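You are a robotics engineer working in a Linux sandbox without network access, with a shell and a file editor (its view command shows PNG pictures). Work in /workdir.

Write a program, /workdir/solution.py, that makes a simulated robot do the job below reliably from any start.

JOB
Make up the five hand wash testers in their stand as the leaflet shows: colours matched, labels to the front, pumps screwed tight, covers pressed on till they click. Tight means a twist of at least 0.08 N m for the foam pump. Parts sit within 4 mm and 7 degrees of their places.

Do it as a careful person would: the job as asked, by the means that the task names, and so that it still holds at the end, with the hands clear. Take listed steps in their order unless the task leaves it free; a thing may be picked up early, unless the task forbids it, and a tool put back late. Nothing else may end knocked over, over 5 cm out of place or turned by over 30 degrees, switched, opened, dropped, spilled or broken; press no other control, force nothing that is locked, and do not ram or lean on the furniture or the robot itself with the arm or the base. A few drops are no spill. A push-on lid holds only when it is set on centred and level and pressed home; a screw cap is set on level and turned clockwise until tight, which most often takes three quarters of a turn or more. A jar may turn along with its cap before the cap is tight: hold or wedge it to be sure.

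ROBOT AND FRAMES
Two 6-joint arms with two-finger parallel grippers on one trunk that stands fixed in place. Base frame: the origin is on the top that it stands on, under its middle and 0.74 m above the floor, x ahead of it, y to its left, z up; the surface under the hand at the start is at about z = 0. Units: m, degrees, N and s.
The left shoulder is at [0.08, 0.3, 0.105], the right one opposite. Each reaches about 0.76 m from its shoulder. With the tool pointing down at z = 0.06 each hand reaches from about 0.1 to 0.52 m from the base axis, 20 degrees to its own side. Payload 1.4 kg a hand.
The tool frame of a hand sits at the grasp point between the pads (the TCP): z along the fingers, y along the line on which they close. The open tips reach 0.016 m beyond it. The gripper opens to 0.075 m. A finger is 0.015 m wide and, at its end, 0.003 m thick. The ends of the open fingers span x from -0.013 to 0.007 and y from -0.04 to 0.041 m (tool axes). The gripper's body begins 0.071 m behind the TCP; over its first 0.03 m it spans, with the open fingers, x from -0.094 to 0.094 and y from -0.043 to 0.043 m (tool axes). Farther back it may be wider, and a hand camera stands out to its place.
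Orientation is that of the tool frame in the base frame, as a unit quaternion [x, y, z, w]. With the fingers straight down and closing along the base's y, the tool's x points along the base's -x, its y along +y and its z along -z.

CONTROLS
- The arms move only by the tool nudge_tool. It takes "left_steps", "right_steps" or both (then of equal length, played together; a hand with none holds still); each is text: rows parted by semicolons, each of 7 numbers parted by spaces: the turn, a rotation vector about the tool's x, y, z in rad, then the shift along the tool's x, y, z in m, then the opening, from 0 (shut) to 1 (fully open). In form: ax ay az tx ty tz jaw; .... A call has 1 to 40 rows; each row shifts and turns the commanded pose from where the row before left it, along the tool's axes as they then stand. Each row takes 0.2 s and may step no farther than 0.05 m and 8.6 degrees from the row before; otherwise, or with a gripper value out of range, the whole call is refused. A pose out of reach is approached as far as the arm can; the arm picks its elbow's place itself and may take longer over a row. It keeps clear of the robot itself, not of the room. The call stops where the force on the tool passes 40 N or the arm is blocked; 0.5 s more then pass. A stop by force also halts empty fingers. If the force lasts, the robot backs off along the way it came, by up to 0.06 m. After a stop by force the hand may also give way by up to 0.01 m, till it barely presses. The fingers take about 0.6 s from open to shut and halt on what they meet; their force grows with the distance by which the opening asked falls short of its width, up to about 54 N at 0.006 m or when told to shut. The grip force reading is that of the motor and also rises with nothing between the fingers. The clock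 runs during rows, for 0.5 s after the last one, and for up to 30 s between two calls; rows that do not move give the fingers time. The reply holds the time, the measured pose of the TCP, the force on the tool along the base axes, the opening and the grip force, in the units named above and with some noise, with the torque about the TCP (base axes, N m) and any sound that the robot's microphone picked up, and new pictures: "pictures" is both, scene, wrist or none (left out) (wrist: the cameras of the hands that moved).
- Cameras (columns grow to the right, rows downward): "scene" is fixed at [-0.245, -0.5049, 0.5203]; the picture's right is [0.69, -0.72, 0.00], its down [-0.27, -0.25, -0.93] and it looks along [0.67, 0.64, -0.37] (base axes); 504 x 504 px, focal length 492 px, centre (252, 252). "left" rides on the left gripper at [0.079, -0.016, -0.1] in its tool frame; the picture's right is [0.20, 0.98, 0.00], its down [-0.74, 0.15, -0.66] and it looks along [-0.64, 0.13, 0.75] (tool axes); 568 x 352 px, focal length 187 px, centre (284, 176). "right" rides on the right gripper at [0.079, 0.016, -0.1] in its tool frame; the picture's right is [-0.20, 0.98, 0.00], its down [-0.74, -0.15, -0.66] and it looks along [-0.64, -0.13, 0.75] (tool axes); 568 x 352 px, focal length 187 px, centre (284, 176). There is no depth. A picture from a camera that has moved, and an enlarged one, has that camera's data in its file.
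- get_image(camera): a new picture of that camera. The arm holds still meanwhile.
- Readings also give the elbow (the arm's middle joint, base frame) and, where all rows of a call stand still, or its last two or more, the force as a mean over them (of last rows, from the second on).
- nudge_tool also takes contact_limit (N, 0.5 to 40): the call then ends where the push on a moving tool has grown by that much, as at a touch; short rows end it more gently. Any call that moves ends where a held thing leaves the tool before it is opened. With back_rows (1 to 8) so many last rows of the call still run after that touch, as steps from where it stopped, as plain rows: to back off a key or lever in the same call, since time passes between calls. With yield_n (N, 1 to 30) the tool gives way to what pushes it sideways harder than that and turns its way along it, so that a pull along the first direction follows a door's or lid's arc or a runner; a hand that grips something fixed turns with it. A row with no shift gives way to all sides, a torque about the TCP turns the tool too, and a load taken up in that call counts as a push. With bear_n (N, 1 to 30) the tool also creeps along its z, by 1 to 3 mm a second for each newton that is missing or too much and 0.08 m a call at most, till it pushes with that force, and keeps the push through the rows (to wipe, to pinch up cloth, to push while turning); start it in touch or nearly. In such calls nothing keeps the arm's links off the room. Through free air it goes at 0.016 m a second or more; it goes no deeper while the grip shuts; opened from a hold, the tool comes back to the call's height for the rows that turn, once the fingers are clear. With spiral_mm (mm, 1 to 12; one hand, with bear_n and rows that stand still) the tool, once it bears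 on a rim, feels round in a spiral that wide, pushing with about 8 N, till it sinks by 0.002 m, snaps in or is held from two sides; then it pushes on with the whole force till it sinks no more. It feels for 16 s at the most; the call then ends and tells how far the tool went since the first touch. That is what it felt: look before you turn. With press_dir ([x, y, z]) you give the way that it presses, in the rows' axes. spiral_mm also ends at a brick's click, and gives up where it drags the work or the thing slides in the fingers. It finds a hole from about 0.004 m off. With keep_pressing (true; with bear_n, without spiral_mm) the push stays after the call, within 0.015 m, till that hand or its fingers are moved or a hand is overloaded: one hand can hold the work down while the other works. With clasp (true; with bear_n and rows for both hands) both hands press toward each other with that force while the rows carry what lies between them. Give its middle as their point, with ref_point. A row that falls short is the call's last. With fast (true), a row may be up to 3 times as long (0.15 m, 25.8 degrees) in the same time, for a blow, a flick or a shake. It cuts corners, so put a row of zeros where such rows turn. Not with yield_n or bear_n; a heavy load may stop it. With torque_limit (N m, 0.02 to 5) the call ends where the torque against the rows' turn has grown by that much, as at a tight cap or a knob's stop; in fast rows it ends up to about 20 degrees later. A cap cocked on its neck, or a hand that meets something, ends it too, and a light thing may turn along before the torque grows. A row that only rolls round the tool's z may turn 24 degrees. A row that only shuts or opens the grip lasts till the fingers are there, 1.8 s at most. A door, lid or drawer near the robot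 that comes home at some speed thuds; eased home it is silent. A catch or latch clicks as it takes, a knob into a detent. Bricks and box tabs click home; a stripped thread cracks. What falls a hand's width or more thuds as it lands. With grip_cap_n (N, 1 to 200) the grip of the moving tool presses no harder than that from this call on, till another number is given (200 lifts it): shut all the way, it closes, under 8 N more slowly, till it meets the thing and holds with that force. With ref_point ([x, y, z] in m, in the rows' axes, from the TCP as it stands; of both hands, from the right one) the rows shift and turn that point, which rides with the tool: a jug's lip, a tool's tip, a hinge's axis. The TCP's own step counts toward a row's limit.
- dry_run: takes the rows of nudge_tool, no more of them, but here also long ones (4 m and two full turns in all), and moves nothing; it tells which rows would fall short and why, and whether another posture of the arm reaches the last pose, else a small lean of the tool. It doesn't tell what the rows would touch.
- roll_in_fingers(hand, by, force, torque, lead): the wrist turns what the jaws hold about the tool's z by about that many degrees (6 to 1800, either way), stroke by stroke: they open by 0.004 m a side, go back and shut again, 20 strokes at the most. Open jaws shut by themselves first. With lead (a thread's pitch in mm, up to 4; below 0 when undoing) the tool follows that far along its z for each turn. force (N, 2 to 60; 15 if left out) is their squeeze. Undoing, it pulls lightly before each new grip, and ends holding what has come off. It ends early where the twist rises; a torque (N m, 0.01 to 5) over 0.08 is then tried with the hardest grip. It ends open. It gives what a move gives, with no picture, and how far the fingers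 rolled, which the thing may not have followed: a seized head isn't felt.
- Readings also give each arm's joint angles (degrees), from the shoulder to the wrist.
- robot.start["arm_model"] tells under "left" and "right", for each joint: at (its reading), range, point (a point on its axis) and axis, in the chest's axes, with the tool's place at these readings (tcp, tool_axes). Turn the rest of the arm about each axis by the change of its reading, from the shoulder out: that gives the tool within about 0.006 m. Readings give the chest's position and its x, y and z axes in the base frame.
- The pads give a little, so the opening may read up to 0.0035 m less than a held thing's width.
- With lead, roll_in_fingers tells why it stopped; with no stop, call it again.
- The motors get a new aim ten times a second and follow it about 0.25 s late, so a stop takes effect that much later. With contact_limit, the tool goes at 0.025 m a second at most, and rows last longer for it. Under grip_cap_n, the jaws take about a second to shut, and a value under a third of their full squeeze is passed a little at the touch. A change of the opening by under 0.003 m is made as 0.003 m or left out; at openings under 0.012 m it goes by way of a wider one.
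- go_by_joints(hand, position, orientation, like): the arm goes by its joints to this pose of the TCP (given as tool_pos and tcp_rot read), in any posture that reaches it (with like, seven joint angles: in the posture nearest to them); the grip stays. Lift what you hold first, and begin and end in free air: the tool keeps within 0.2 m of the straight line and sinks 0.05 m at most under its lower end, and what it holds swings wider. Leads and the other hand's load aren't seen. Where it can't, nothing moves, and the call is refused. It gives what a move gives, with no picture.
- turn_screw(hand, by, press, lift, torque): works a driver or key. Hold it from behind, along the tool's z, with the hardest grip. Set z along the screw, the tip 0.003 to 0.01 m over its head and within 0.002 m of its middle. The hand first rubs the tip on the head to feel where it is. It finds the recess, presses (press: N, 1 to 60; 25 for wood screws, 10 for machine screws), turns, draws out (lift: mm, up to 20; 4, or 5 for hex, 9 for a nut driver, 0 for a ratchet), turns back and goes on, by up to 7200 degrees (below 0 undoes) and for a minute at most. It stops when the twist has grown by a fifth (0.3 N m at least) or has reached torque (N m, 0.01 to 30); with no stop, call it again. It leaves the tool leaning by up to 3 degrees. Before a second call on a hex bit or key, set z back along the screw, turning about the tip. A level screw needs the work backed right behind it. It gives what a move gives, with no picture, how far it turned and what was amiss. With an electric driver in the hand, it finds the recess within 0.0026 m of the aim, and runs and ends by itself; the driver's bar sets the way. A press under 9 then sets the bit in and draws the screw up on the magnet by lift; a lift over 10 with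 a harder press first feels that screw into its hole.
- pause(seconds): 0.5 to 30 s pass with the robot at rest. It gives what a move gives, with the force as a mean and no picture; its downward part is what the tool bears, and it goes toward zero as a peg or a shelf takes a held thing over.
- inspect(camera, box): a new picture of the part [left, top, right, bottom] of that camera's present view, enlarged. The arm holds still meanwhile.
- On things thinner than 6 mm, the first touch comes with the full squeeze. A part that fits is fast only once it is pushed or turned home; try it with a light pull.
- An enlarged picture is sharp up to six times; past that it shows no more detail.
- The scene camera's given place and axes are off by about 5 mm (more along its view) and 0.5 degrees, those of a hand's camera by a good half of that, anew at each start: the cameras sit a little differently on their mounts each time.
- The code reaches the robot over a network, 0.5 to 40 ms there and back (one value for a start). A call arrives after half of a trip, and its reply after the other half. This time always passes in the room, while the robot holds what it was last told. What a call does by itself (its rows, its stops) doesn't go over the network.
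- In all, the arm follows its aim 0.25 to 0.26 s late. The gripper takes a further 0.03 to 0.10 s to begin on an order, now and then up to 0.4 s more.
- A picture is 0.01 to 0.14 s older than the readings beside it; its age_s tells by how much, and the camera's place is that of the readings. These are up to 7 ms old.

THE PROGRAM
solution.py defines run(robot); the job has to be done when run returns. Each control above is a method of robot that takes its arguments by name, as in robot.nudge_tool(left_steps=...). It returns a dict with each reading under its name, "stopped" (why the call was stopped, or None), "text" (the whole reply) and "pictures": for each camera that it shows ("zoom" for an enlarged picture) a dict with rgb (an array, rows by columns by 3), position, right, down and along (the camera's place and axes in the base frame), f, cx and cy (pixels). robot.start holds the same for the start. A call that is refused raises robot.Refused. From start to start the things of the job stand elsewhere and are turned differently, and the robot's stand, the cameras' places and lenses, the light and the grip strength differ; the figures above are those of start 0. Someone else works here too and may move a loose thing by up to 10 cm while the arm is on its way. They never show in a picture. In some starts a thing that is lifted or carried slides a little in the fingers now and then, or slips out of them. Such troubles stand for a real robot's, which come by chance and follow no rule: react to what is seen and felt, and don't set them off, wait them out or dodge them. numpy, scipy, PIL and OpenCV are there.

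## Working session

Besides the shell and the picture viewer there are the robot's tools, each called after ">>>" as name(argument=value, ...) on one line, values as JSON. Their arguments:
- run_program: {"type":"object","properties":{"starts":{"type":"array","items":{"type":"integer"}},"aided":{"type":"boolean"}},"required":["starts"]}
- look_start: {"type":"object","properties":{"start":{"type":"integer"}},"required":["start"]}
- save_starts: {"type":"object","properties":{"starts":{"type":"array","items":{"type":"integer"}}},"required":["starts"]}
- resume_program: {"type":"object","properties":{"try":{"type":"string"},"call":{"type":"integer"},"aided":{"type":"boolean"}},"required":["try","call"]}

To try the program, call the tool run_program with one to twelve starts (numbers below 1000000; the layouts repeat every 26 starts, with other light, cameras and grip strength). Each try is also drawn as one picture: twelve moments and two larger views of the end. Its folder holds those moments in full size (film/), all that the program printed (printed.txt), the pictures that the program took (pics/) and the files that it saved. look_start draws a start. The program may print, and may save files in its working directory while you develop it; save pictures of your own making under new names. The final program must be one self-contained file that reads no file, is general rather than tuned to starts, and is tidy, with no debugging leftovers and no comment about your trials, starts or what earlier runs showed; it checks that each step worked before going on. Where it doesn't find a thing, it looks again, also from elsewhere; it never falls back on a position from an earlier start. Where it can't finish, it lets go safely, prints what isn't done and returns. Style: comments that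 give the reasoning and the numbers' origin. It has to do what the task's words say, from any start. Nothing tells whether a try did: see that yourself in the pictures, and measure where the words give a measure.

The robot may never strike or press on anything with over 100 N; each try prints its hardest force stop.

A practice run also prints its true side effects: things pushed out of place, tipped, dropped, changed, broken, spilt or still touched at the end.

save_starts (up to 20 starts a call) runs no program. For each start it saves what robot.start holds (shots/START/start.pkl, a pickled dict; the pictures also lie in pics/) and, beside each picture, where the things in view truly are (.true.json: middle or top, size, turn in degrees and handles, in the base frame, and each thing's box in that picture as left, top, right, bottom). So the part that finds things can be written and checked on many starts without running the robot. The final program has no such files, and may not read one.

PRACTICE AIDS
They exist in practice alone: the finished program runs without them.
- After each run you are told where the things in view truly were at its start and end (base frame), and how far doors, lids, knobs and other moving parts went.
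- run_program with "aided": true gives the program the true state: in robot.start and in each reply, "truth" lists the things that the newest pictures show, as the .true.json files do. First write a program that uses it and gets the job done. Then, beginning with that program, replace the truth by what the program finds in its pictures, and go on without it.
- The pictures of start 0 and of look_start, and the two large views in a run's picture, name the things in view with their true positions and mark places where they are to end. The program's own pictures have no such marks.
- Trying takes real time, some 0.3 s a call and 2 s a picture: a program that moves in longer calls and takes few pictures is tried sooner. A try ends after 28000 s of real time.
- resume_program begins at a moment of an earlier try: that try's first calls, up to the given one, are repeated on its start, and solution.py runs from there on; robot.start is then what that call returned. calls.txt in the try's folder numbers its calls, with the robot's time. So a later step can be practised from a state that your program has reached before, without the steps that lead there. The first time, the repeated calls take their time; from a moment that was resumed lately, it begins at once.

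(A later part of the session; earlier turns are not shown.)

```bash
cd /workdir && cat src/95_job.py
```

```text
# ---------------------------------------------------------------- the job

MOVES = 14    # how often a part is picked up before it is left for the next round
TIGHT = 0.14    # N m: the 0.08 asked for, with a margin for the joints' friction


class Job(Handler):

    def screw(self, pump):
        """Turns the pump clockwise until it is down on the neck and has withstood two strokes in a row.

        The pads slip at 0.01 to 0.02 N m for each newton of squeeze, so 18 N tightens and spares the thread.
        """
        arm, sweep = self.planner.sweep(pump)
        height, squeeze, withstood = gap(pump.goal, pump.frame)[2], 12 + 6 * pump.fastenings, 0

        def poses():
            return shifted(pump.goal @ sweep, UP * np.clip(height, 0, THREAD))

        arm.opening = SCREW_OPENING
        self.approach(arm, pump, pump.goal, backed(poses()[0], APPROACH), poses())
        self.look(arm)
        arm.line(poses()[0], 0.5)
        self.look(arm)
        for _ in range(4 + 80 // len(sweep)):
            # The pads centre a cocked pump one way only: after a quarter turn the next grip centres it the other way.
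            steps = 7 if height > 1.5 * THREAD else len(sweep)
            withstood = withstood + 1 if self.stroke(arm, poses()[:steps], squeeze) else 0
            height = self.measure(arm, pump, height)
            if withstood == 2:
                pump.fast = height < THREAD / 2
                if pump.fast:
                    break
                # It binds while still high, so it is cocked: a stroke backward lets it drop level.
                self.stroke(arm, poses()[::-1], squeeze + 6)
                withstood = 0
        arm.back_off(APPROACH)

    def stroke(self, arm, poses, squeeze):
        """Goes open to the first pose and shut through the rest. True if the twist stopped that."""
        path = arm.solve(poses)
        here = np.abs(path - arm.q).sum(1).argmin()
        if here:
            arm.follow(path[here - 1::-1])
        arm.settle(poses[0], 2 * MM, PAD)
        arm.jaws(0, squeeze)
        try:
            arm.follow(path[1:], free=False, torque_limit=TIGHT)
        except Stopped:
            pass
        withstood = "torque" in (arm.reply["stopped"] or "")
        arm.jaws(SCREW_OPENING)
        return withstood

    def press(self, cover):
        """Presses on the cover's top, harder step by step, until it is heard to click."""
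        arm, tips = self.planner.push(cover)
        corner = place(inverse(tips), COVER_TOP)

        def over(height):
            return shifted(cover.goal @ tips, UP * height)

        arm.opening, arm.sounds = 0.0, ""
        self.approach(arm, cover, cover.goal, backed(over(0), APPROACH / 2), [over(0)])
        self.look(arm)
        arm.line(over(6 * MM), 0.4)
        self.examine(arm, cover)
        arm.settle(over(6 * MM), 1 * MM, corner)
        # Once the fingers rest on the top, friction keeps them in place while the joints' springs are wound up.
        arm.line(over(-2 * MM), 0.2, free=False)
        touch, per_newton = arm.aim, arm.per_newton(arm.q, place(arm.frame, corner))
        try:
            for force in PUSHES:
                aim = touch + force * per_newton
                if "snap" not in arm.sounds and arm.chain.room(aim) > -3 * DEG:
                    arm.send(np.vstack([np.linspace(arm.aim, aim, 6)[1:], aim]))
        finally:
            cover.fast = "snap" in arm.sounds
        arm.send(np.linspace(arm.aim, touch, 6)[1:])
        arm.back_off(APPROACH / 2)
        self.measure(arm, cover, 0)

    def advance(self, parts):
        """Does the next step for one of the parts: fastens one that is on its base, or moves the easiest."""
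        for part in parts:
            if part.placed:
                part.fastenings += 1
                (self.screw if part.kind is PUMPS else self.press)(part)
                if not part.fast:
                    raise Trouble(f"the {part.name} is not fast yet")
                return
        carries = {part: self.planner.carry(part) for part in parts}
        # A lying part goes first: it takes a steeply tilted hand, which needs the next places empty.
        part = min(parts, key=lambda each: carries[each].cost + each.moves + 40 * each.upright)
        part.moves += 1 if np.isfinite(carries[part].cost) else 3
        if not self.move(part, carries[part]) and not self.make_room(part):
            # Its place may have been misjudged, so it is searched for anew.
            self.world.lose(part)
            raise Trouble(f"no hand can bring the {part.name} to its place")

    def recover(self, arm):
        """Gets a hand empty and into free air after a step has gone wrong."""
        if arm.held:
            # When a thing leaves them, the fingers halt; shutting them tells whether it is still there.
            part, arm.held = arm.held, None
            arm.jaws(0)
            if arm.empty:
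                self.world.lose(part)
            else:
                arm.held = part
                self.lift(arm)
                self.deliver(arm, tries=0)
        if not arm.empty and not arm.opening:
            arm.jaws(min(arm.width + SPARE_OPENING, FULL_OPENING))
        if self.planner.hemmed_in(arm):
            arm.back_off(APPROACH)

    def done(self, part):
        return part.placed and (part.fast or part.kind is BOTTLES)

    def work_through(self, parts):
        """Works until these parts are done or given up."""
        while True:
            self.attempt = None
            self.look_round()
            waiting = [part for part in parts if part.found and not self.done(part)
                       and (part.fastenings < 5 if part.placed else part.moves < MOVES)
                       and (part.kind is BOTTLES or self.done(part.base))]
            if not waiting:
                return
            self.advance(waiting)

    def work(self):
        """Bottles, then pumps, then covers, as the leaflet has it. After any trouble it goes on from what it sees."""
        world, rounds = self.world, 0
        for _ in range(80):
            try:
                for arm in self.arms:
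                    self.recover(arm)
                for parts in (world.bottles, world.pumps, world.covers):
                    self.work_through(parts)
                rounds += 1
                if rounds == 3 or all(map(self.done, world.parts)):
                    return
                # What was hidden or hemmed in before may be within reach now that the top is clearer.
                for part in world.parts:
                    part.sought, part.moves = False, min(part.moves, MOVES // 2)
            except Exception as trouble:    # also a refused call, or a fit that fails in its arithmetic
                print(trouble)
                self.shun_attempt()

    def finish(self):
        """Lets go, takes the hands away and tells what is not done."""
        # The arm that has reached farther over goes first.
        for arm in sorted(self.arms, key=lambda each: each.sign * each.frame[1, 3]):
            try:
                if arm.held:
                    self.let_go(arm, None)
                self.park(arm)
            except Exception as trouble:
                print(trouble)
        undone = [part.name for part in self.world.parts if not self.done(part)]
        print("Not done: " + ", ".join(undone) if undone else "All five testers are made up.")


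def run(robot):
    job = Job(robot)
    try:
        job.first_survey()
        job.work()
    except Exception as trouble:    # whatever it is, the hands still have to let go and get clear
        print(trouble)
    job.finish()
```

```bash
cd /workdir && cat src/10_geom.py src/20_shapes.py
```

```text
import copy
import itertools
import math
from collections import namedtuple
from operator import itemgetter

import cv2
import numpy as np
from scipy.linalg import block_diag
from scipy.spatial import ConvexHull
from scipy.spatial.distance import cdist

MM = 0.001
DEG = math.pi / 180
UP = np.array([0.0, 0.0, 1.0])
FIRST = itemgetter(0)


class Trouble(Exception):
    """A step did not work out; the text says what was seen or felt."""


# ---------------------------------------------------------------- poses

def rot(vector):
    return cv2.Rodrigues(np.asarray(vector, float))[0]


def rotvec(R):
    """The rotation vector of R; the sine form keeps very small turns exact."""
    v = np.array([R[2, 1] - R[1, 2], R[0, 2] - R[2, 0], R[1, 0] - R[0, 1]]) / 2
    s, c = np.linalg.norm(v), (np.trace(R) - 1) / 2
    if c < -0.9:
        return cv2.Rodrigues(np.ascontiguousarray(R))[0].ravel()
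    return v * (math.atan2(s, c) / s) if s > 1e-9 else v


def from_quaternion(xyzw):
    sine = size(xyzw[:3])
    return rot(np.multiply(xyzw[:3], 2 * math.atan2(sine, xyzw[3]) / max(sine, 1e-9)))


def to_quaternion(R):
    vector = rotvec(R)
    return np.r_[vector * np.sinc(size(vector) / (2 * math.pi)) / 2, math.cos(size(vector) / 2)]


def pose(p=(0, 0, 0), R=None):
    T = np.eye(4)
    T[:3, 3] = p
    if R is not None:
        T[:3, :3] = R
    return T


def standing(x, y, z=0.0, yaw=0.0):
    return pose((x, y, z), rot(UP * yaw))


def inverse(T):
    return pose(-T[:3, :3].T @ T[:3, 3], T[:3, :3].T)


def place(T, points):
    return np.asarray(points) @ T[:3, :3].T + T[:3, 3]


def carried(frames, balls):
    """Balls (x, y, z, radius) given in each of an array of frames, in the base frame."""
    centres = balls[..., :3] @ frames[:, :3, :3].transpose(0, 2, 1) + frames[:, None, :3, 3]
    return np.concatenate([centres, np.broadcast_to(balls[..., 3:], centres.shape[:2] + (1,))], 2)


def shifted(T, by):
    """A pose, or an array of poses, moved along the base axes."""
    result = np.array(T)
    result[..., :3, 3] += by
    return result


def backed(T, by):
    """A tool pose, or an array of them, drawn back along its fingers."""
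    return T @ pose((0, 0, -by))


def twisted(T, twist):
    """T after a shift (first three) and a turn (last three) along its own axes."""
    return T @ pose(twist[:3], rot(twist[3:]))


def gap(A, B):
    """Shift and turn, along the base axes, that lead from A to B."""
    return np.r_[B[:3, 3] - A[:3, 3], rotvec(B[:3, :3] @ A[:3, :3].T)]


def moved(T, step):
    """T after a shift and turn along the base axes: undoes gap()."""
    return pose(T[:3, 3] + step[:3], rot(step[3:]) @ T[:3, :3])


def own_axes(T):
    """Maps a small motion along T's own axes to (shift at the base origin, turn)."""
    R, M = T[:3, :3], np.zeros((6, 6))
    M[:3, :3] = M[3:, 3:] = R
    M[:3, 3:] = np.cross(T[:3, 3], R.T).T
    return M


def yaw_of(T):
    return math.atan2(T[1, 0], T[0, 0])


def lean_of(T):
    return math.acos(np.clip(T[2, 2], -1, 1))


def wrap(angle):
    return (angle + math.pi) % (2 * math.pi) - math.pi


def unit(v):
    return v / np.linalg.norm(v)


def size(v):
    return float(np.linalg.norm(v))
# ---------------------------------------------------------------- shapes
# Sizes in mm, measured in enlarged pictures. Each thing's frame is at the middle of its foot.

def ring(z, half_x, half_y=None, corner=None, n=8):
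    """Points round a rounded rectangle, or a circle if only a radius is given."""
    half_y = half_x if half_y is None else half_y
    corner = half_x if corner is None else corner
    a = (np.arange(4 * n) + 0.5) * math.pi / (2 * n)
    c, s = np.cos(a), np.sin(a)
    x = np.sign(c) * (half_x - corner) + corner * c
    y = np.sign(s) * (half_y - corner) + corner * s
    return np.c_[x, y, np.full(4 * n, z)] * MM


class Solid:
    """A convex piece. Its corners give its outline, its faces tell what it hides.

    `look` names what its edge is told by: "own" paint, "wood", "white", "dark", or None for no edge.
    """

    def __init__(self, look, corners, coarse=None, rounding=0.0):
        self.look, self.corners, self.rounding = look, corners, rounding
        self.coarse = corners if coarse is None else coarse
        faces = ConvexHull(self.coarse).equations
        self.faces = faces[np.unique(np.round(faces, 4), axis=0, return_index=True)[1]]
        self.centre, self.half = (corners.max(0) + corners.min(0)) / 2, np.ptp(corners, axis=0) / 2

    def hides(self, eye, points, margin):
        """Which lines of sight meet the piece, grown by margin: before their points, and at all."""
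        normals = self.faces[:, :3]
        at_eye = normals @ eye + self.faces[:, 3] - margin
        rate = (points - eye) @ normals.T
        cross = -at_eye / np.where(np.abs(rate) < 1e-12, 1e-12, rate)
        enter = np.where(rate < 0, cross, 0).max(1)
        leave = np.where(rate >= 0, cross, np.inf).min(1)
        return (enter < leave) & (enter < 1), enter < leave

    def distance(self, points):
        """Signed distance from the upright, round-cornered box that encloses the piece."""
        x, y, z = (np.abs(points - self.centre) - self.half).T
        x, y = x + self.rounding, y + self.rounding
        side = np.hypot(np.maximum(x, 0), np.maximum(y, 0)) + np.minimum(np.maximum(x, y), 0) - self.rounding
        return np.hypot(np.maximum(side, 0), np.maximum(z, 0)) + np.minimum(np.maximum(side, z), 0)


def turned(look, *rings, at=(0, 0, 0)):
    fine, coarse = (np.vstack([ring(*r, n=n) for r in rings]) + np.multiply(at, MM) for n in (8, 3))
    return Solid(look, fine, coarse, max(r[-1] for r in rings if r[1] == max(w[1] for w in rings)) * MM)


def block(look, x, y, z):
    return Solid(look, np.array([(a, b, c) for a in x for b in y for c in z]) * MM)


class Shape:
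    """Convex pieces, and the rims of holes, which look darker inside."""

    def __init__(self, solids, rims=()):
        self.solids, self.rims = solids, rims
        self.corners = np.vstack([s.coarse for s in solids])
        self.low, self.high = self.corners.min(0), self.corners.max(0)
        self.outposts = np.pad(self.corners, ((0, 0), (0, 1)))    # the corners as balls without size
        self.middle = (self.low + self.high) / 2
        self.painted = [s for s in solids if s.look in ("own", "wood")]
        self.radius = np.linalg.norm(self.corners - self.middle, axis=1).max()

    def distance(self, points):
        return np.min([solid.distance(points) for solid in self.solids], 0)


# The leaflet's order of the pockets, from the left for someone who faces the tags. The tags are on
# the stand's -y face, and a bottle's label is on its own -y face.
COLOURS = ("pink", "yellow", "green", "blue", "orange")
POCKET_PITCH, STAND_TOP = 76 * MM, 34 * MM
POCKET_X = dict(zip(COLOURS, np.arange(-2, 3) * POCKET_PITCH))
STAND = Shape([block("wood", (-195, 195), (-34.8, 34.8), (0, 34))],
              [np.array([(x + a * 23.8 * MM, b * 16.8 * MM, STAND_TOP) for a, b in ((1, 1), (-1, 1), (-1, -1), (1, -1))])
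               for x in POCKET_X.values()])
RACK = Shape([block("wood", (-125, 125), (-40, 40), (0, 6)), block("wood", (-125, 125), (-22, 22), (6, 72))])
RACK_PITCH = 50 * MM
# The leaflet is an A3 board that leans back by 30 degrees, with its legs behind it. Its place is found to 5 mm.
LEAFLET = Shape([block(None, (-5, 150), (-210, 210), (0, 297))])
LEANING = pose(UP * 3 * MM, rot((0, 30 * DEG, 0)))
BOTTLE = Shape([turned("own", (0, 20.7, 13.6, 2.6), (2, 22.8, 15.7, 3.6), (70.5, 22.8, 15.7, 3.6),
                       (72.7, 20.8, 13.7, 2.6), (74, 11.5)),
                turned("own", (72, 11.5), (85.5, 11.5), (86.5, 10.8))], [ring(86.5, 8.4)])
# From the tip up: tube, chamber, collar, the tier that takes the cover, stem and head.
PUMP = Shape([turned("white", (0, 2), (42, 2)), turned("white", (40, 2), (46, 6), (57.5, 6)),
              turned("own", (57.5, 16.2), (58.5, 16.7), (72.3, 16.7), (73.3, 16)),
              turned("own", (72.3, 13.3), (80.6, 13.3), (82.1, 12.1)),
              turned(None, (82.1, 5), (90.6, 5)), turned("white", (90.6, 9), (100.6, 9), (101.6, 8))])
COVER = Shape([turned("own", (0, 15.5), (33.5, 15.5), (34.2, 14.8))])
COVER_TOP = UP * COVER.high[2]

# The hand, in the tool frame. A finger's pad lies in y = 0: rows of z, its back edge's x, its thickness.
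FINGER = np.array([(14.5, -6.1, 1.75), (-14, -27.5, 7.1), (-37, -43.3, 16.9), (-57, -90, 23), (-74, -90, 25)])
FINGER_FRONT = 7.0
HAND = Shape([block(None, (-95, 7), (-48, 48), (-110, -70)), turned(None, (-175, 30), (-94, 30), at=(-44, 0, 0))])
LENS = Shape([block(None, (-16, 16), (-16, 16), (-30, 2))])
FULL_OPENING, SPARE_OPENING = 75 * MM, 15 * MM


def finger_shape(side):
    cuts = [[(x, side * y, z) for x, y in ((FINGER_FRONT, 0), (FINGER_FRONT, thick), (back, 0), (back, 1.75))]
            for z, back, thick in FINGER]
    return Shape([Solid(look, np.array(a + b) * MM) for look, a, b in zip(("dark", "dark", None, None), cuts, cuts[1:])])


def shut_hand():
    """Balls that fill the shut hand: x, y, z, radius, and the side to which each goes as the hand opens.

    The last one is the camera's, counted from its lens.
    """
    balls = []
    for z, count in ((13.5, 2), (7, 3), (0, 3), (-8, 3), (-17, 4), (-28, 4), (-42, 4), (-60, 5)):
        back, thick = (np.interp(-z, -FINGER[:, 0], column) for column in FINGER[:, 1:].T)
        radius = max(thick / 2, 2.0)
        balls += [(x, side * thick / 2, z, radius, side) for side in (1, -1)
                  for x in np.linspace(back + radius, FINGER_FRONT - radius, count)]
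    balls += [(x, y, -86, 17, 0) for x in (-82, -56, -30, -6) for y in (-32, 0, 32)]
    balls += [(-44, 0, -120, 34, 0), (-44, 0, -160, 38, 0), (20, 0, -120, 14, 0), (55, 0, -118, 18, 0), (9, 0, -12, 23, 0)]
    return np.array(balls) * (MM, MM, MM, MM, 1)


def hand_balls(openings):
    """The hand's balls (x, y, z, radius) for each of the openings."""
    balls = np.tile(SHUT_HAND[:, :4], (len(openings), 1, 1))
    balls[..., 1] += np.outer(openings, SHUT_HAND[:, 4]) / 2
    return balls


SHUT_HAND = shut_hand()
DOWN = np.diag([-1.0, 1.0, -1.0])
PAD = np.array([0.0, 0.0, 8 * MM])    # the spot between the pads that goes onto a thing's axis
# The hand's tilts on a part, in degrees. They are finer where a part that was taken lying can just be stood up.
TILTS = [*range(-170, 181, 10), -65, -55, -45, 45, 55, 65]
TIP_CORNERS = np.array([(-5.0, 0.0, 16.0), (7.0, 0.0, 16.0)]) * MM    # of the shut fingers' end


def tool_pose(p, heading, tilt):
    """A pose whose fingers point down, tilted about the closing line toward the heading."""
    return pose(p, rot(UP * heading) @ rot((0, -tilt, 0)) @ DOWN)


def yaws(frame, step_deg, span_deg=360):
    """A frame turned about the upright through the base origin, in even steps."""
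    return np.array([standing(0, 0, 0, a * DEG) @ frame for a in range(0, span_deg, step_deg)])


class Kind:
    """What bottles, pumps and covers each have in common (mm, degrees, N).

    holds: where the pads may close on it, the usual place first: height, heading, width, and a cost for a
    poor hold. A round thing has one heading and may be spun to any. rests: the ways in which it stands
    or lies, the proper one first: the usual hold's height then, and the turn. seat: its final height over its
    base's foot. gates: the heights over the seat at which it is checked on the way in, each with the sideways
    error allowed there, which is small just above a tight fit, and with the height over which it must have
    been caught on a rim.
    """

    def __init__(self, name, shape, holds, squeeze, rests, seat, gates):
        self.name, self.shape, self.squeeze = name, shape, squeeze
        self.grip, self.seat, self.gates = UP * holds[0][0] * MM, seat * MM, np.multiply(gates, MM)
        self.rests = [pose(UP * height * MM, rot(np.multiply(turn, DEG))) @ pose(-self.grip) for height, *turn in rests]
        self.round = not any(hold[1] for hold in holds)
        self.spins = yaws(np.eye(4), 15 if self.round else 360)
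        # A short thing can also come to stand on its head, and be taken by its two ends where it has rolled against something.
        short = shape.high[2] < FULL_OPENING - SPARE_OPENING
        holds = [(tool_pose(UP * height * MM, heading * DEG, tilt * DEG), width, cost)
                 for height, heading, width, cost in holds for tilt in TILTS if short or abs(tilt) <= 140]
        holds += [(tool_pose(shape.middle, 0, tilt * DEG) @ standing(0, 0, 0, 90 * DEG), shape.high[2] / MM, 3)
                  for tilt in (-90, 90) if short]
        grasps, width, cost = map(np.array, zip(*holds))
        grasps = backed(grasps, PAD[2])
        # On a thin place the fingers must not meet a thicker one.
        balls = carried(grasps, hand_balls((width + 4) * MM)[:, :-1])
        free = np.array([(shape.distance(each[:, :3]) > each[:, 3]).all() for each in balls])
        self.grasps, self.widths, self.costs = grasps[free], width[free] * MM, cost[free]


# The usual holds leave the fingertips clear of the stand, the rack's top and the pump's collar. A bottle in a
# tight corner is taken by its neck, which allows any heading, or near its foot if it has fallen over. A pump
# that lies too near something for a finger to pass its collar is taken by its head or its tube. It lies on the
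# collar's upper edge and on its head, with the tube 16 degrees up.
BOTTLES = Kind("bottle", BOTTLE,
               holds=[(height, heading, 45.6 if heading % 180 else 31.7, cost)
                      for height, cost in ((52, 0), (22, 3)) for heading in range(0, 360, 90)]
               + [(84.5, heading, 22, 3.5) for heading in range(0, 360, 30)],
               squeeze=20, rests=[(52, 0, 0, 0), (16, 90, 0, 0), (23, 0, 90, 0)],
               seat=8, gates=[(33, 1, 60), (14, 4, 22), (0, 4, 9)])
PUMPS = Kind("pump", PUMP, holds=[(69.5, 0, 33.4, 0), (96.5, 0, 19, 5), (15, 0, 4, 3), (28, 0, 4, 3)],
             squeeze=15, rests=[(83.5, 0, 0, 0), (16.8, 0, 106, 0)],
             seat=16.5, gates=[(77, 2.5, 100), (17, 1, 22), (10, 5, 15)])
THREAD = 6 * MM    # how far a pump sinks from where its thread takes, in about two turns
# A pump whose collar has caught on the neck's rim stands 11 mm high and leans by 9.5 degrees, about its chamber.
COCKED = yaws(pose(UP * 57 * MM, rot((0, 9.5 * DEG, 0))) @ pose(-UP * 46 * MM), 60)
COVERS = Kind("cover", COVER, holds=[(20, 0, 31, 0)],
              squeeze=8, rests=[(20, 0, 0, 0), (15.5, 0, 90, 0)],
              seat=74.4, gates=[(33, 1.3, 60), (13, 1, 19), (1, 4, 6)])
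```

```bash
cd /workdir && cat src/75_world.py
```

```text
# ---------------------------------------------------------------- the work top as seen

TURN_ABOUT = standing(0, 0, 0, math.pi)
END_OVER = pose(COVER_TOP, rot((math.pi, 0, 0)))


def patch(xs, y, zs):
    return np.array([(x, y, z) for x in xs for z in zs]) * MM


def grown(thing, margin):
    """The corners of a box round a thing, with a margin."""
    return place(thing.frame, list(itertools.product(*zip(thing.shape.low - margin, thing.shape.high + margin))))


class World:
    """The robot, the things of the job, and all looking at them."""

    def __init__(self, robot):
        self.robot, self.belief = robot, Belief()
        first = robot.start["pictures"]
        self.balance = {name: grey_balance(data["rgb"]) for name, data in first.items()}
        self.whole = {name: Picture(data, 1) for name, data in first.items()}
        lenses = {name: picture.frame for name, picture in self.whole.items()}
        self.camera = self.belief.admit(Thing(None, lenses["scene"]), [5 * MM, 5 * MM, 8 * MM] + [0.5 * DEG] * 3)
        self.arms = [Arm(robot, side, self.belief, lenses[side]) for side in ("left", "right")]
        self.arms[1].partner, self.arms[0].partner = self.arms
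        self.stand, self.rack = Thing(STAND, np.eye(4), name="stand"), Thing(RACK, np.eye(4), name="rack")
        self.bottles = [Part(BOTTLES, colour, self.stand) for colour in COLOURS]
        self.pumps = [Part(PUMPS, bottle.colour, bottle) for bottle in self.bottles]
        self.covers = [Part(COVERS, pump.colour, pump) for pump in self.pumps]
        self.parts, self.spots, self.surroundings = self.bottles + self.covers + self.pumps, TOP, []
        self.things = [self.belief.admit(thing, np.zeros(6)) for thing in [self.stand, self.rack] + self.parts]

    def known(self, but=None):
        return [thing for thing in self.things if thing.found and thing is not but]

    def lay(self, thing, frame, shift_mm, turn_deg):
        """Takes a thing to rest by itself at about this place. Even on the flat, a pump can have various slants."""
        self.belief.put(thing, frame)
        height, lean = (shift_mm, turn_deg) if thing.askew else (0.2, 0.15)
        self.belief.doubt(thing, (shift_mm, shift_mm, height), (lean, lean, turn_deg))
        if thing.shape is PUMP:
            slant = (1, 1, 0) if thing.upright else (0, 2.5, 0)
            self.belief.doubt(thing, (0.5, 0.5, 0.5), slant, thing.frame @ pose(thing.kind.grip))
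        thing.found = True

    def stack(self, part, posture):
        """Takes a part to be on its base, about in this posture from its seat. Only a pump can lean much there."""
        lean = 4 if part.kind is PUMPS else 2
        self.belief.put(part, part.goal @ posture, part.base)
        self.belief.doubt(part, (0.6, 0.6, 3), (lean, lean, 0) if part.kind.round else (0.7, 0.7, 1.5))
        part.found, part.askew = True, False

    def lose(self, part):
        self.belief.attach(part, None)
        part.found = part.fast = False

    def allow_for_touches(self, wanted=None):
        """Any touch can shift the stand a little, and the part that a hand is after."""
        self.belief.doubt(self.stand, (0.4, 0.4, 0.01), (0.01, 0.01, 0.15))
        if wanted and wanted.parent is None:
            self.belief.doubt(wanted, (1, 1, 0.02), (0.02, 0.02, 1.5))

    # ---- pictures

    def shoot(self, arm=None, focus=None):
        """A picture from a hand or from the scene camera; with a focus, enlarged to just hold these points."""
        name = arm.side if arm else "scene"
        if focus is None:
            return self.develop(self.robot.get_image(camera=name)["pictures"][name], arm)
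        whole = self.mount(self.whole[name], arm)
        pixels = np.clip(whole.project(focus)[0], 0, whole.extent)
        half = whole.extent / 2 * np.clip(1.15 * (np.ptp(pixels, axis=0) / whole.extent).max(), 1 / 6, 0.9)
        middle = np.clip((pixels.max(0) + pixels.min(0)) / 2, half, whole.extent - half)
        box = np.round(np.r_[middle - half, middle + half]).astype(int).tolist()
        return self.develop(self.robot.inspect(camera=name, box=box)["pictures"]["zoom"], arm)

    def close_views(self, eyes, focus):
        """Enlarged pictures of some points from each hand, or the scene camera (None), that can see a part of them."""
        wholes = [self.mount(self.whole[arm.side if arm else "scene"], arm) for arm in eyes]
        return [self.shoot(arm, focus) for arm, whole in zip(eyes, wholes) if whole.sees(focus).mean() > 0.1]

    def develop(self, data, arm=None):
        return self.mount(Picture(data, self.balance[arm.side if arm else "scene"]), arm)

    def mount(self, picture, arm):
        """Ties a picture to its camera as that now stands."""
        picture.camera = arm.lens if arm else self.camera
        picture.frame, picture.replies = picture.camera.frame, [each.reply for each in self.arms]
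        picture.screens = [thing for each in self.arms for thing in each.body if thing is not picture.camera]
        picture.screens += [thing for thing in self.surroundings
                            if thing.shape.distance(place(inverse(thing.frame), picture.frame[None, :3, 3]))[0] > 10 * MM]
        return picture

    def recall(self, picture):
        """Sets the arms, in the belief, as they stood for an earlier picture."""
        for arm, reply in zip(self.arms, picture.replies):
            if reply is not arm.reply:
                arm.read(reply)
        picture.frame = picture.camera.frame

    def fit(self, *pictures):
        """Corrects the belief by pictures of one moment and tells how well each thing's outline was met.

        If little fits, the first one's camera may be far off and is searched for; if that fails too,
        the pictures are not used.
        """
        things, saved = self.known(), self.belief.save()
        for search in (False, True):
            start = coarse_correction(self.belief, pictures[0], things) if search and pictures else None
            support = self.belief.fit(pictures, things, things, start)
            if share_met(sum(support.values(), np.zeros(2))) > 0.3:
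                return support
            self.belief.restore(saved)
        for picture in pictures:
            picture.frame = picture.camera.frame
        return {thing: counts * (1, 0) for thing, counts in support.items()}

    def read_faces(self, *pictures):
        """Weighs up what outlines don't tell: where the stand has its tags, a bottle its label, a cover its shut end."""
        for picture, thing in itertools.product(pictures, [self.stand] + self.bottles + self.covers):
            if thing.found:
                sign, reverse = (self.top_sign, END_OVER) if thing.shape is COVER else (self.front_sign, TURN_ABOUT)
                thing.facing += sign(picture, thing, thing.frame) - sign(picture, thing, thing.frame @ reverse)
                if thing.facing < 0:
                    self.reverse(thing, reverse)

    def paint_at(self, picture, points, look, but):
        """The paint's share at those of the points that are in view."""
        return look_up(picture.share(look), picture.project(points[picture.sees(points, self.known(but))])[0])

    def front_sign(self, picture, thing, frame):
        """Above 0 if the -y face, with the thing at frame, looks like a front; below 0 if it looks plain."""
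        to_eye = picture.frame[:3, 3] - place(frame, thing.shape.middle + (0, thing.shape.low[1], 0))
        if unit(to_eye) @ frame[:3, 1] > -0.2:
            return 0.0

        def seen(points, look):
            return self.paint_at(picture, place(frame, points), look, but=thing)

        if thing is self.stand:
            tags = [patch(x / MM + np.arange(-20, 21, 8), -34.8, (11, 23)) for x in POCKET_X.values()]
            painted = sum(seen(tag, colour).sum() for tag, colour in zip(tags, COLOURS))
            return (painted - seen(np.vstack(tags), "wood").sum()) / 30
        # Paint above and below the label shows that nothing unknown hides the face.
        border, label = (seen(patch(range(-14, 15, 7), -15.7, zs), thing.colour) for zs in ((22, 68), (36, 44, 52, 60)))
        return (1 - 2 * label).sum() / 20 if len(border) >= 3 and border.mean() > 0.6 else 0.0

    def top_sign(self, picture, cover, frame):
        """Above 0 if the upper end, with the cover at frame, is evenly lit; below 0 if it is darker inside its rim."""
        to_eye = picture.frame[:3, 3] - place(frame, COVER_TOP)
        squarely = unit(to_eye) @ frame[:3, 2]
        rings = place(frame, [ring(0, radius, n=4) + COVER_TOP for radius in (6, 10, 13, 13.7, 14.4, 15.1)])
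        paint = self.paint_at(picture, rings[3], cover.colour, but=cover) if squarely > 0.3 else []
        if len(paint) < 14 or np.mean(paint) < 0.5:
            return 0.0
        # An open end's rim is brighter than its middle by a fifth or more. A view counts fully from 1 px a mm.
        colour = np.log(np.ptp(picture.sample(picture.project(rings)[0]), axis=2) + 4)
        rim = np.median(colour[2:].max(0) - colour[:2].mean(0))
        return np.clip(0.12 - rim, -0.5, 0.15) * min(squarely * picture.f * MM / size(to_eye), 1)

    def reverse(self, thing, half_turn):
        """Gives a thing half a turn in the belief; its outline, and what rides on it, stay put."""
        for rider in self.things:
            if rider.parent is thing:
                rider.state = half_turn @ rider.state
        thing.state, thing.origin, thing.facing = thing.state @ half_turn, thing.origin @ half_turn, -thing.facing
        P, M = self.belief.P, own_axes(half_turn)
        P[thing.slot, :] = M @ P[thing.slot, :]
        P[:, thing.slot] = P[:, thing.slot] @ M.T

    # ---- searching

    def try_places(self, thing, frames, pictures, shift_mm=5, turn_deg=8):
        """Fits the thing from each of the frames. Returns the best share of its outline met, and where."""
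        saved, was_found, best = self.belief.save(), thing.found, (0.0, None)
        for frame in frames:
            self.lay(thing, frame, shift_mm, turn_deg)
            share = share_met(self.belief.fit(pictures, [thing], self.known())[thing])
            if thing.shape is PUMP and not thing.upright and not thing.askew:
                self.lay(thing, along_tube(thing.frame, pictures), 2, 2)
                share = share_met(self.belief.fit(pictures, [thing], self.known())[thing])
            best = max(best, (share, thing.frame), key=FIRST)
            self.belief.restore(saved)
        thing.found = was_found
        return best

    def spots_near(self, thing, within):
        return self.spots[np.linalg.norm((self.spots - place(thing.frame, thing.shape.middle))[:, :2], axis=1) < within]

    def find(self, part, pictures, least, ways):
        """Takes the best place for a part, if at least that share of its outline is met there.

        The ways are tried until one fits well: 1 the proper way up, 2 also lying, 3 also askew near its last place.
        """
        known, best = self.known(but=part), (least, None, False)
        for k, rest in enumerate(part.kind.rests if ways > 1 else part.kind.rests[:1]):
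            if best[0] < 0.7 or best[1] is None:
                postures = yaws(rest, 15) if k else rest[None] if part.kind.round else yaws(rest, 20, 180)
                part.askew = False
                share, frame = self.try_places(part, guesses(part, postures, pictures, known, self.spots), pictures)
                best = max(best, (share, frame, False), key=FIRST)
        if ways > 2 and best[0] < 0.7:
            part.askew = True
            share, frame = self.try_places(part, guesses_askew(part, pictures, known, self.spots_near(part, 0.35)), pictures)
            # With more freedom anything fits a little better.
            best = max(best, (0.85 * share, frame, True), key=FIRST)
        _, frame, part.askew = best
        if frame is not None:
            self.lay(part, frame, 2.5, 4)
            part.facing = 0.0

    def vacant(self, part, picture):
        """Whether the picture has a clear view of the part's place, and none of its paint is there."""
        body = part.shape.painted[0]
        points = place(part.frame, body.centre + 0.7 * (body.coarse - body.centre))
        paint = self.paint_at(picture, points, part.colour, but=part)
        return len(paint) > 0.7 * len(points) and paint.mean() < 0.15

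    def relocate(self, thing, share, pictures, within):
        """Looks near its place for a thing whose outline was poorly met. True if it now fits clearly better."""
        stills = [picture.still() for picture in pictures]
        turned_by = [0] if thing.shape in (PUMP, COVER) and thing.upright else range(-40, 41, 5)
        postures = np.array([standing(0, 0, 0, a * DEG) for a in turned_by]) @ shifted(thing.frame, -thing.frame[:3, 3] * (1, 1, 0))
        frames = guesses(thing, postures, stills, self.known(but=thing), self.spots_near(thing, within))
        saved = self.belief.save()
        frame = self.try_places(thing, [thing.frame] + frames, stills)[1]
        if frame is not None:
            self.lay(thing, frame, 3, 4)
            if share_met(self.fit(*pictures)[thing], 5) > max(0.45, share + 0.12):
                return True
        self.belief.restore(saved)
        return False

    def follow_up(self, pictures, support, wanted):
        """Deals with loose things that are not where they were. Someone may have moved one by 10 cm."""
        for thing, counts in support.items():
            share, before = share_met(counts, 5), thing.frame
            if thing in (self.stand, self.rack):
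                if share < 0.15 and counts[0] > 80 and self.relocate(thing, share, pictures, 0.12):
                    if np.abs(place(thing.frame, thing.shape.corners) - place(before, thing.shape.corners)).max() > 5 * MM:
                        raise Trouble(f"the {thing.name} has been moved")
            elif thing.parent is None and counts[0] > 8 and share < (0.5 if thing is wanted else 0.3):
                # A poor match alone may come from gloss or shade, or from something unknown in the way.
                if any(self.vacant(thing, picture) for picture in pictures) and share < 0.3:
                    thing.found = False
                elif thing is wanted and not self.relocate(thing, share, pictures, 0.04) and share < 0.15:
                    thing.found = False

    def find_stand(self, pictures):
        """Finds the stand in the picture that shows it best. That may be from a camera still degrees off."""
        saved, best = self.belief.save(), (0.0, None, None)
        for picture in pictures:
            self.recall(picture)
            before = self.belief.save()
            self.lay(self.stand, pocket_row(picture), 15, 5)
            counts = self.belief.fit([picture], [self.stand], self.known())[self.stand]
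            best = max(best, (share_met(counts, 100), self.belief.save(), picture), key=FIRST)
            self.belief.restore(before)
        self.stand.found, self.stand.facing = best[0] > 0.4, 0.0
        if self.stand.found:
            self.recall(best[2])
        self.belief.restore(best[1] if self.stand.found else saved)

    def align(self, pictures):
        """Corrects one camera by its pictures of the stand.

        A view of only some pockets can be matched one pocket off, which would spoil all later ones.
        So the fullest view goes first, and then each of the others in turn, until they all agree.
        """
        def pockets_shown(picture):
            self.recall(picture)
            return picture.sees(place(self.stand.frame, [(x, 0, STAND_TOP) for x in POCKET_X.values()])).sum()

        pictures = sorted(pictures, key=pockets_shown, reverse=True)
        saved, best = self.belief.save(), (-1, None)
        for first in range(len(pictures)):
            if best[0] < 0.65:
                counts = np.zeros(2)
                for picture in pictures[first:] + pictures[:first]:
                    self.recall(picture)
                    counts += self.fit(picture)[self.stand]
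                best = max(best, (share_met(counts), self.belief.save()), key=FIRST)
                self.belief.restore(saved)
        self.belief.restore(best[1])

    def count_pockets(self, pictures):
        """A stand that is taken to be one pocket farther along also fits fairly well: tries both ways."""
        here = self.stand.frame
        frames = [here @ pose((k * POCKET_PITCH, 0, 0)) for k in (0, -1, 1)]
        frame = self.try_places(self.stand, frames, pictures, 2, 0.5)[1]
        if size(gap(here, frame)[:3]) > POCKET_PITCH / 2:
            self.lay(self.stand, frame, 3, 1)
            self.stand.facing = 0.0

    def find_rack(self, pictures):
        """The rack lies along the pumps that hang in it; any of its five holes may be empty."""
        spots = np.array([p.frame[:3, 3] for p in self.pumps if p.found and p.upright and p.parent is None])
        if len(spots) >= 2:
            spots *= (1, 1, 0)
            along = np.linalg.svd(spots - spots.mean(0))[2][0]
            centres = [spots[0] + along * k * RACK_PITCH for k in range(-2, 3)]
            frames = [standing(*c, math.atan2(along[1], along[0])) for c in centres
                      if np.abs((spots - c) @ along).max() < 2.5 * RACK_PITCH]
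            share, frame = self.try_places(self.rack, frames, pictures, 3, 1.5)
            if share > 0.25:
                self.lay(self.rack, frame, 2, 1)


def share_met(counts, discount=15):
    """The share of an outline that was met by edges; a short outline counts for less."""
    return counts[1] / (counts[0] + discount)
```

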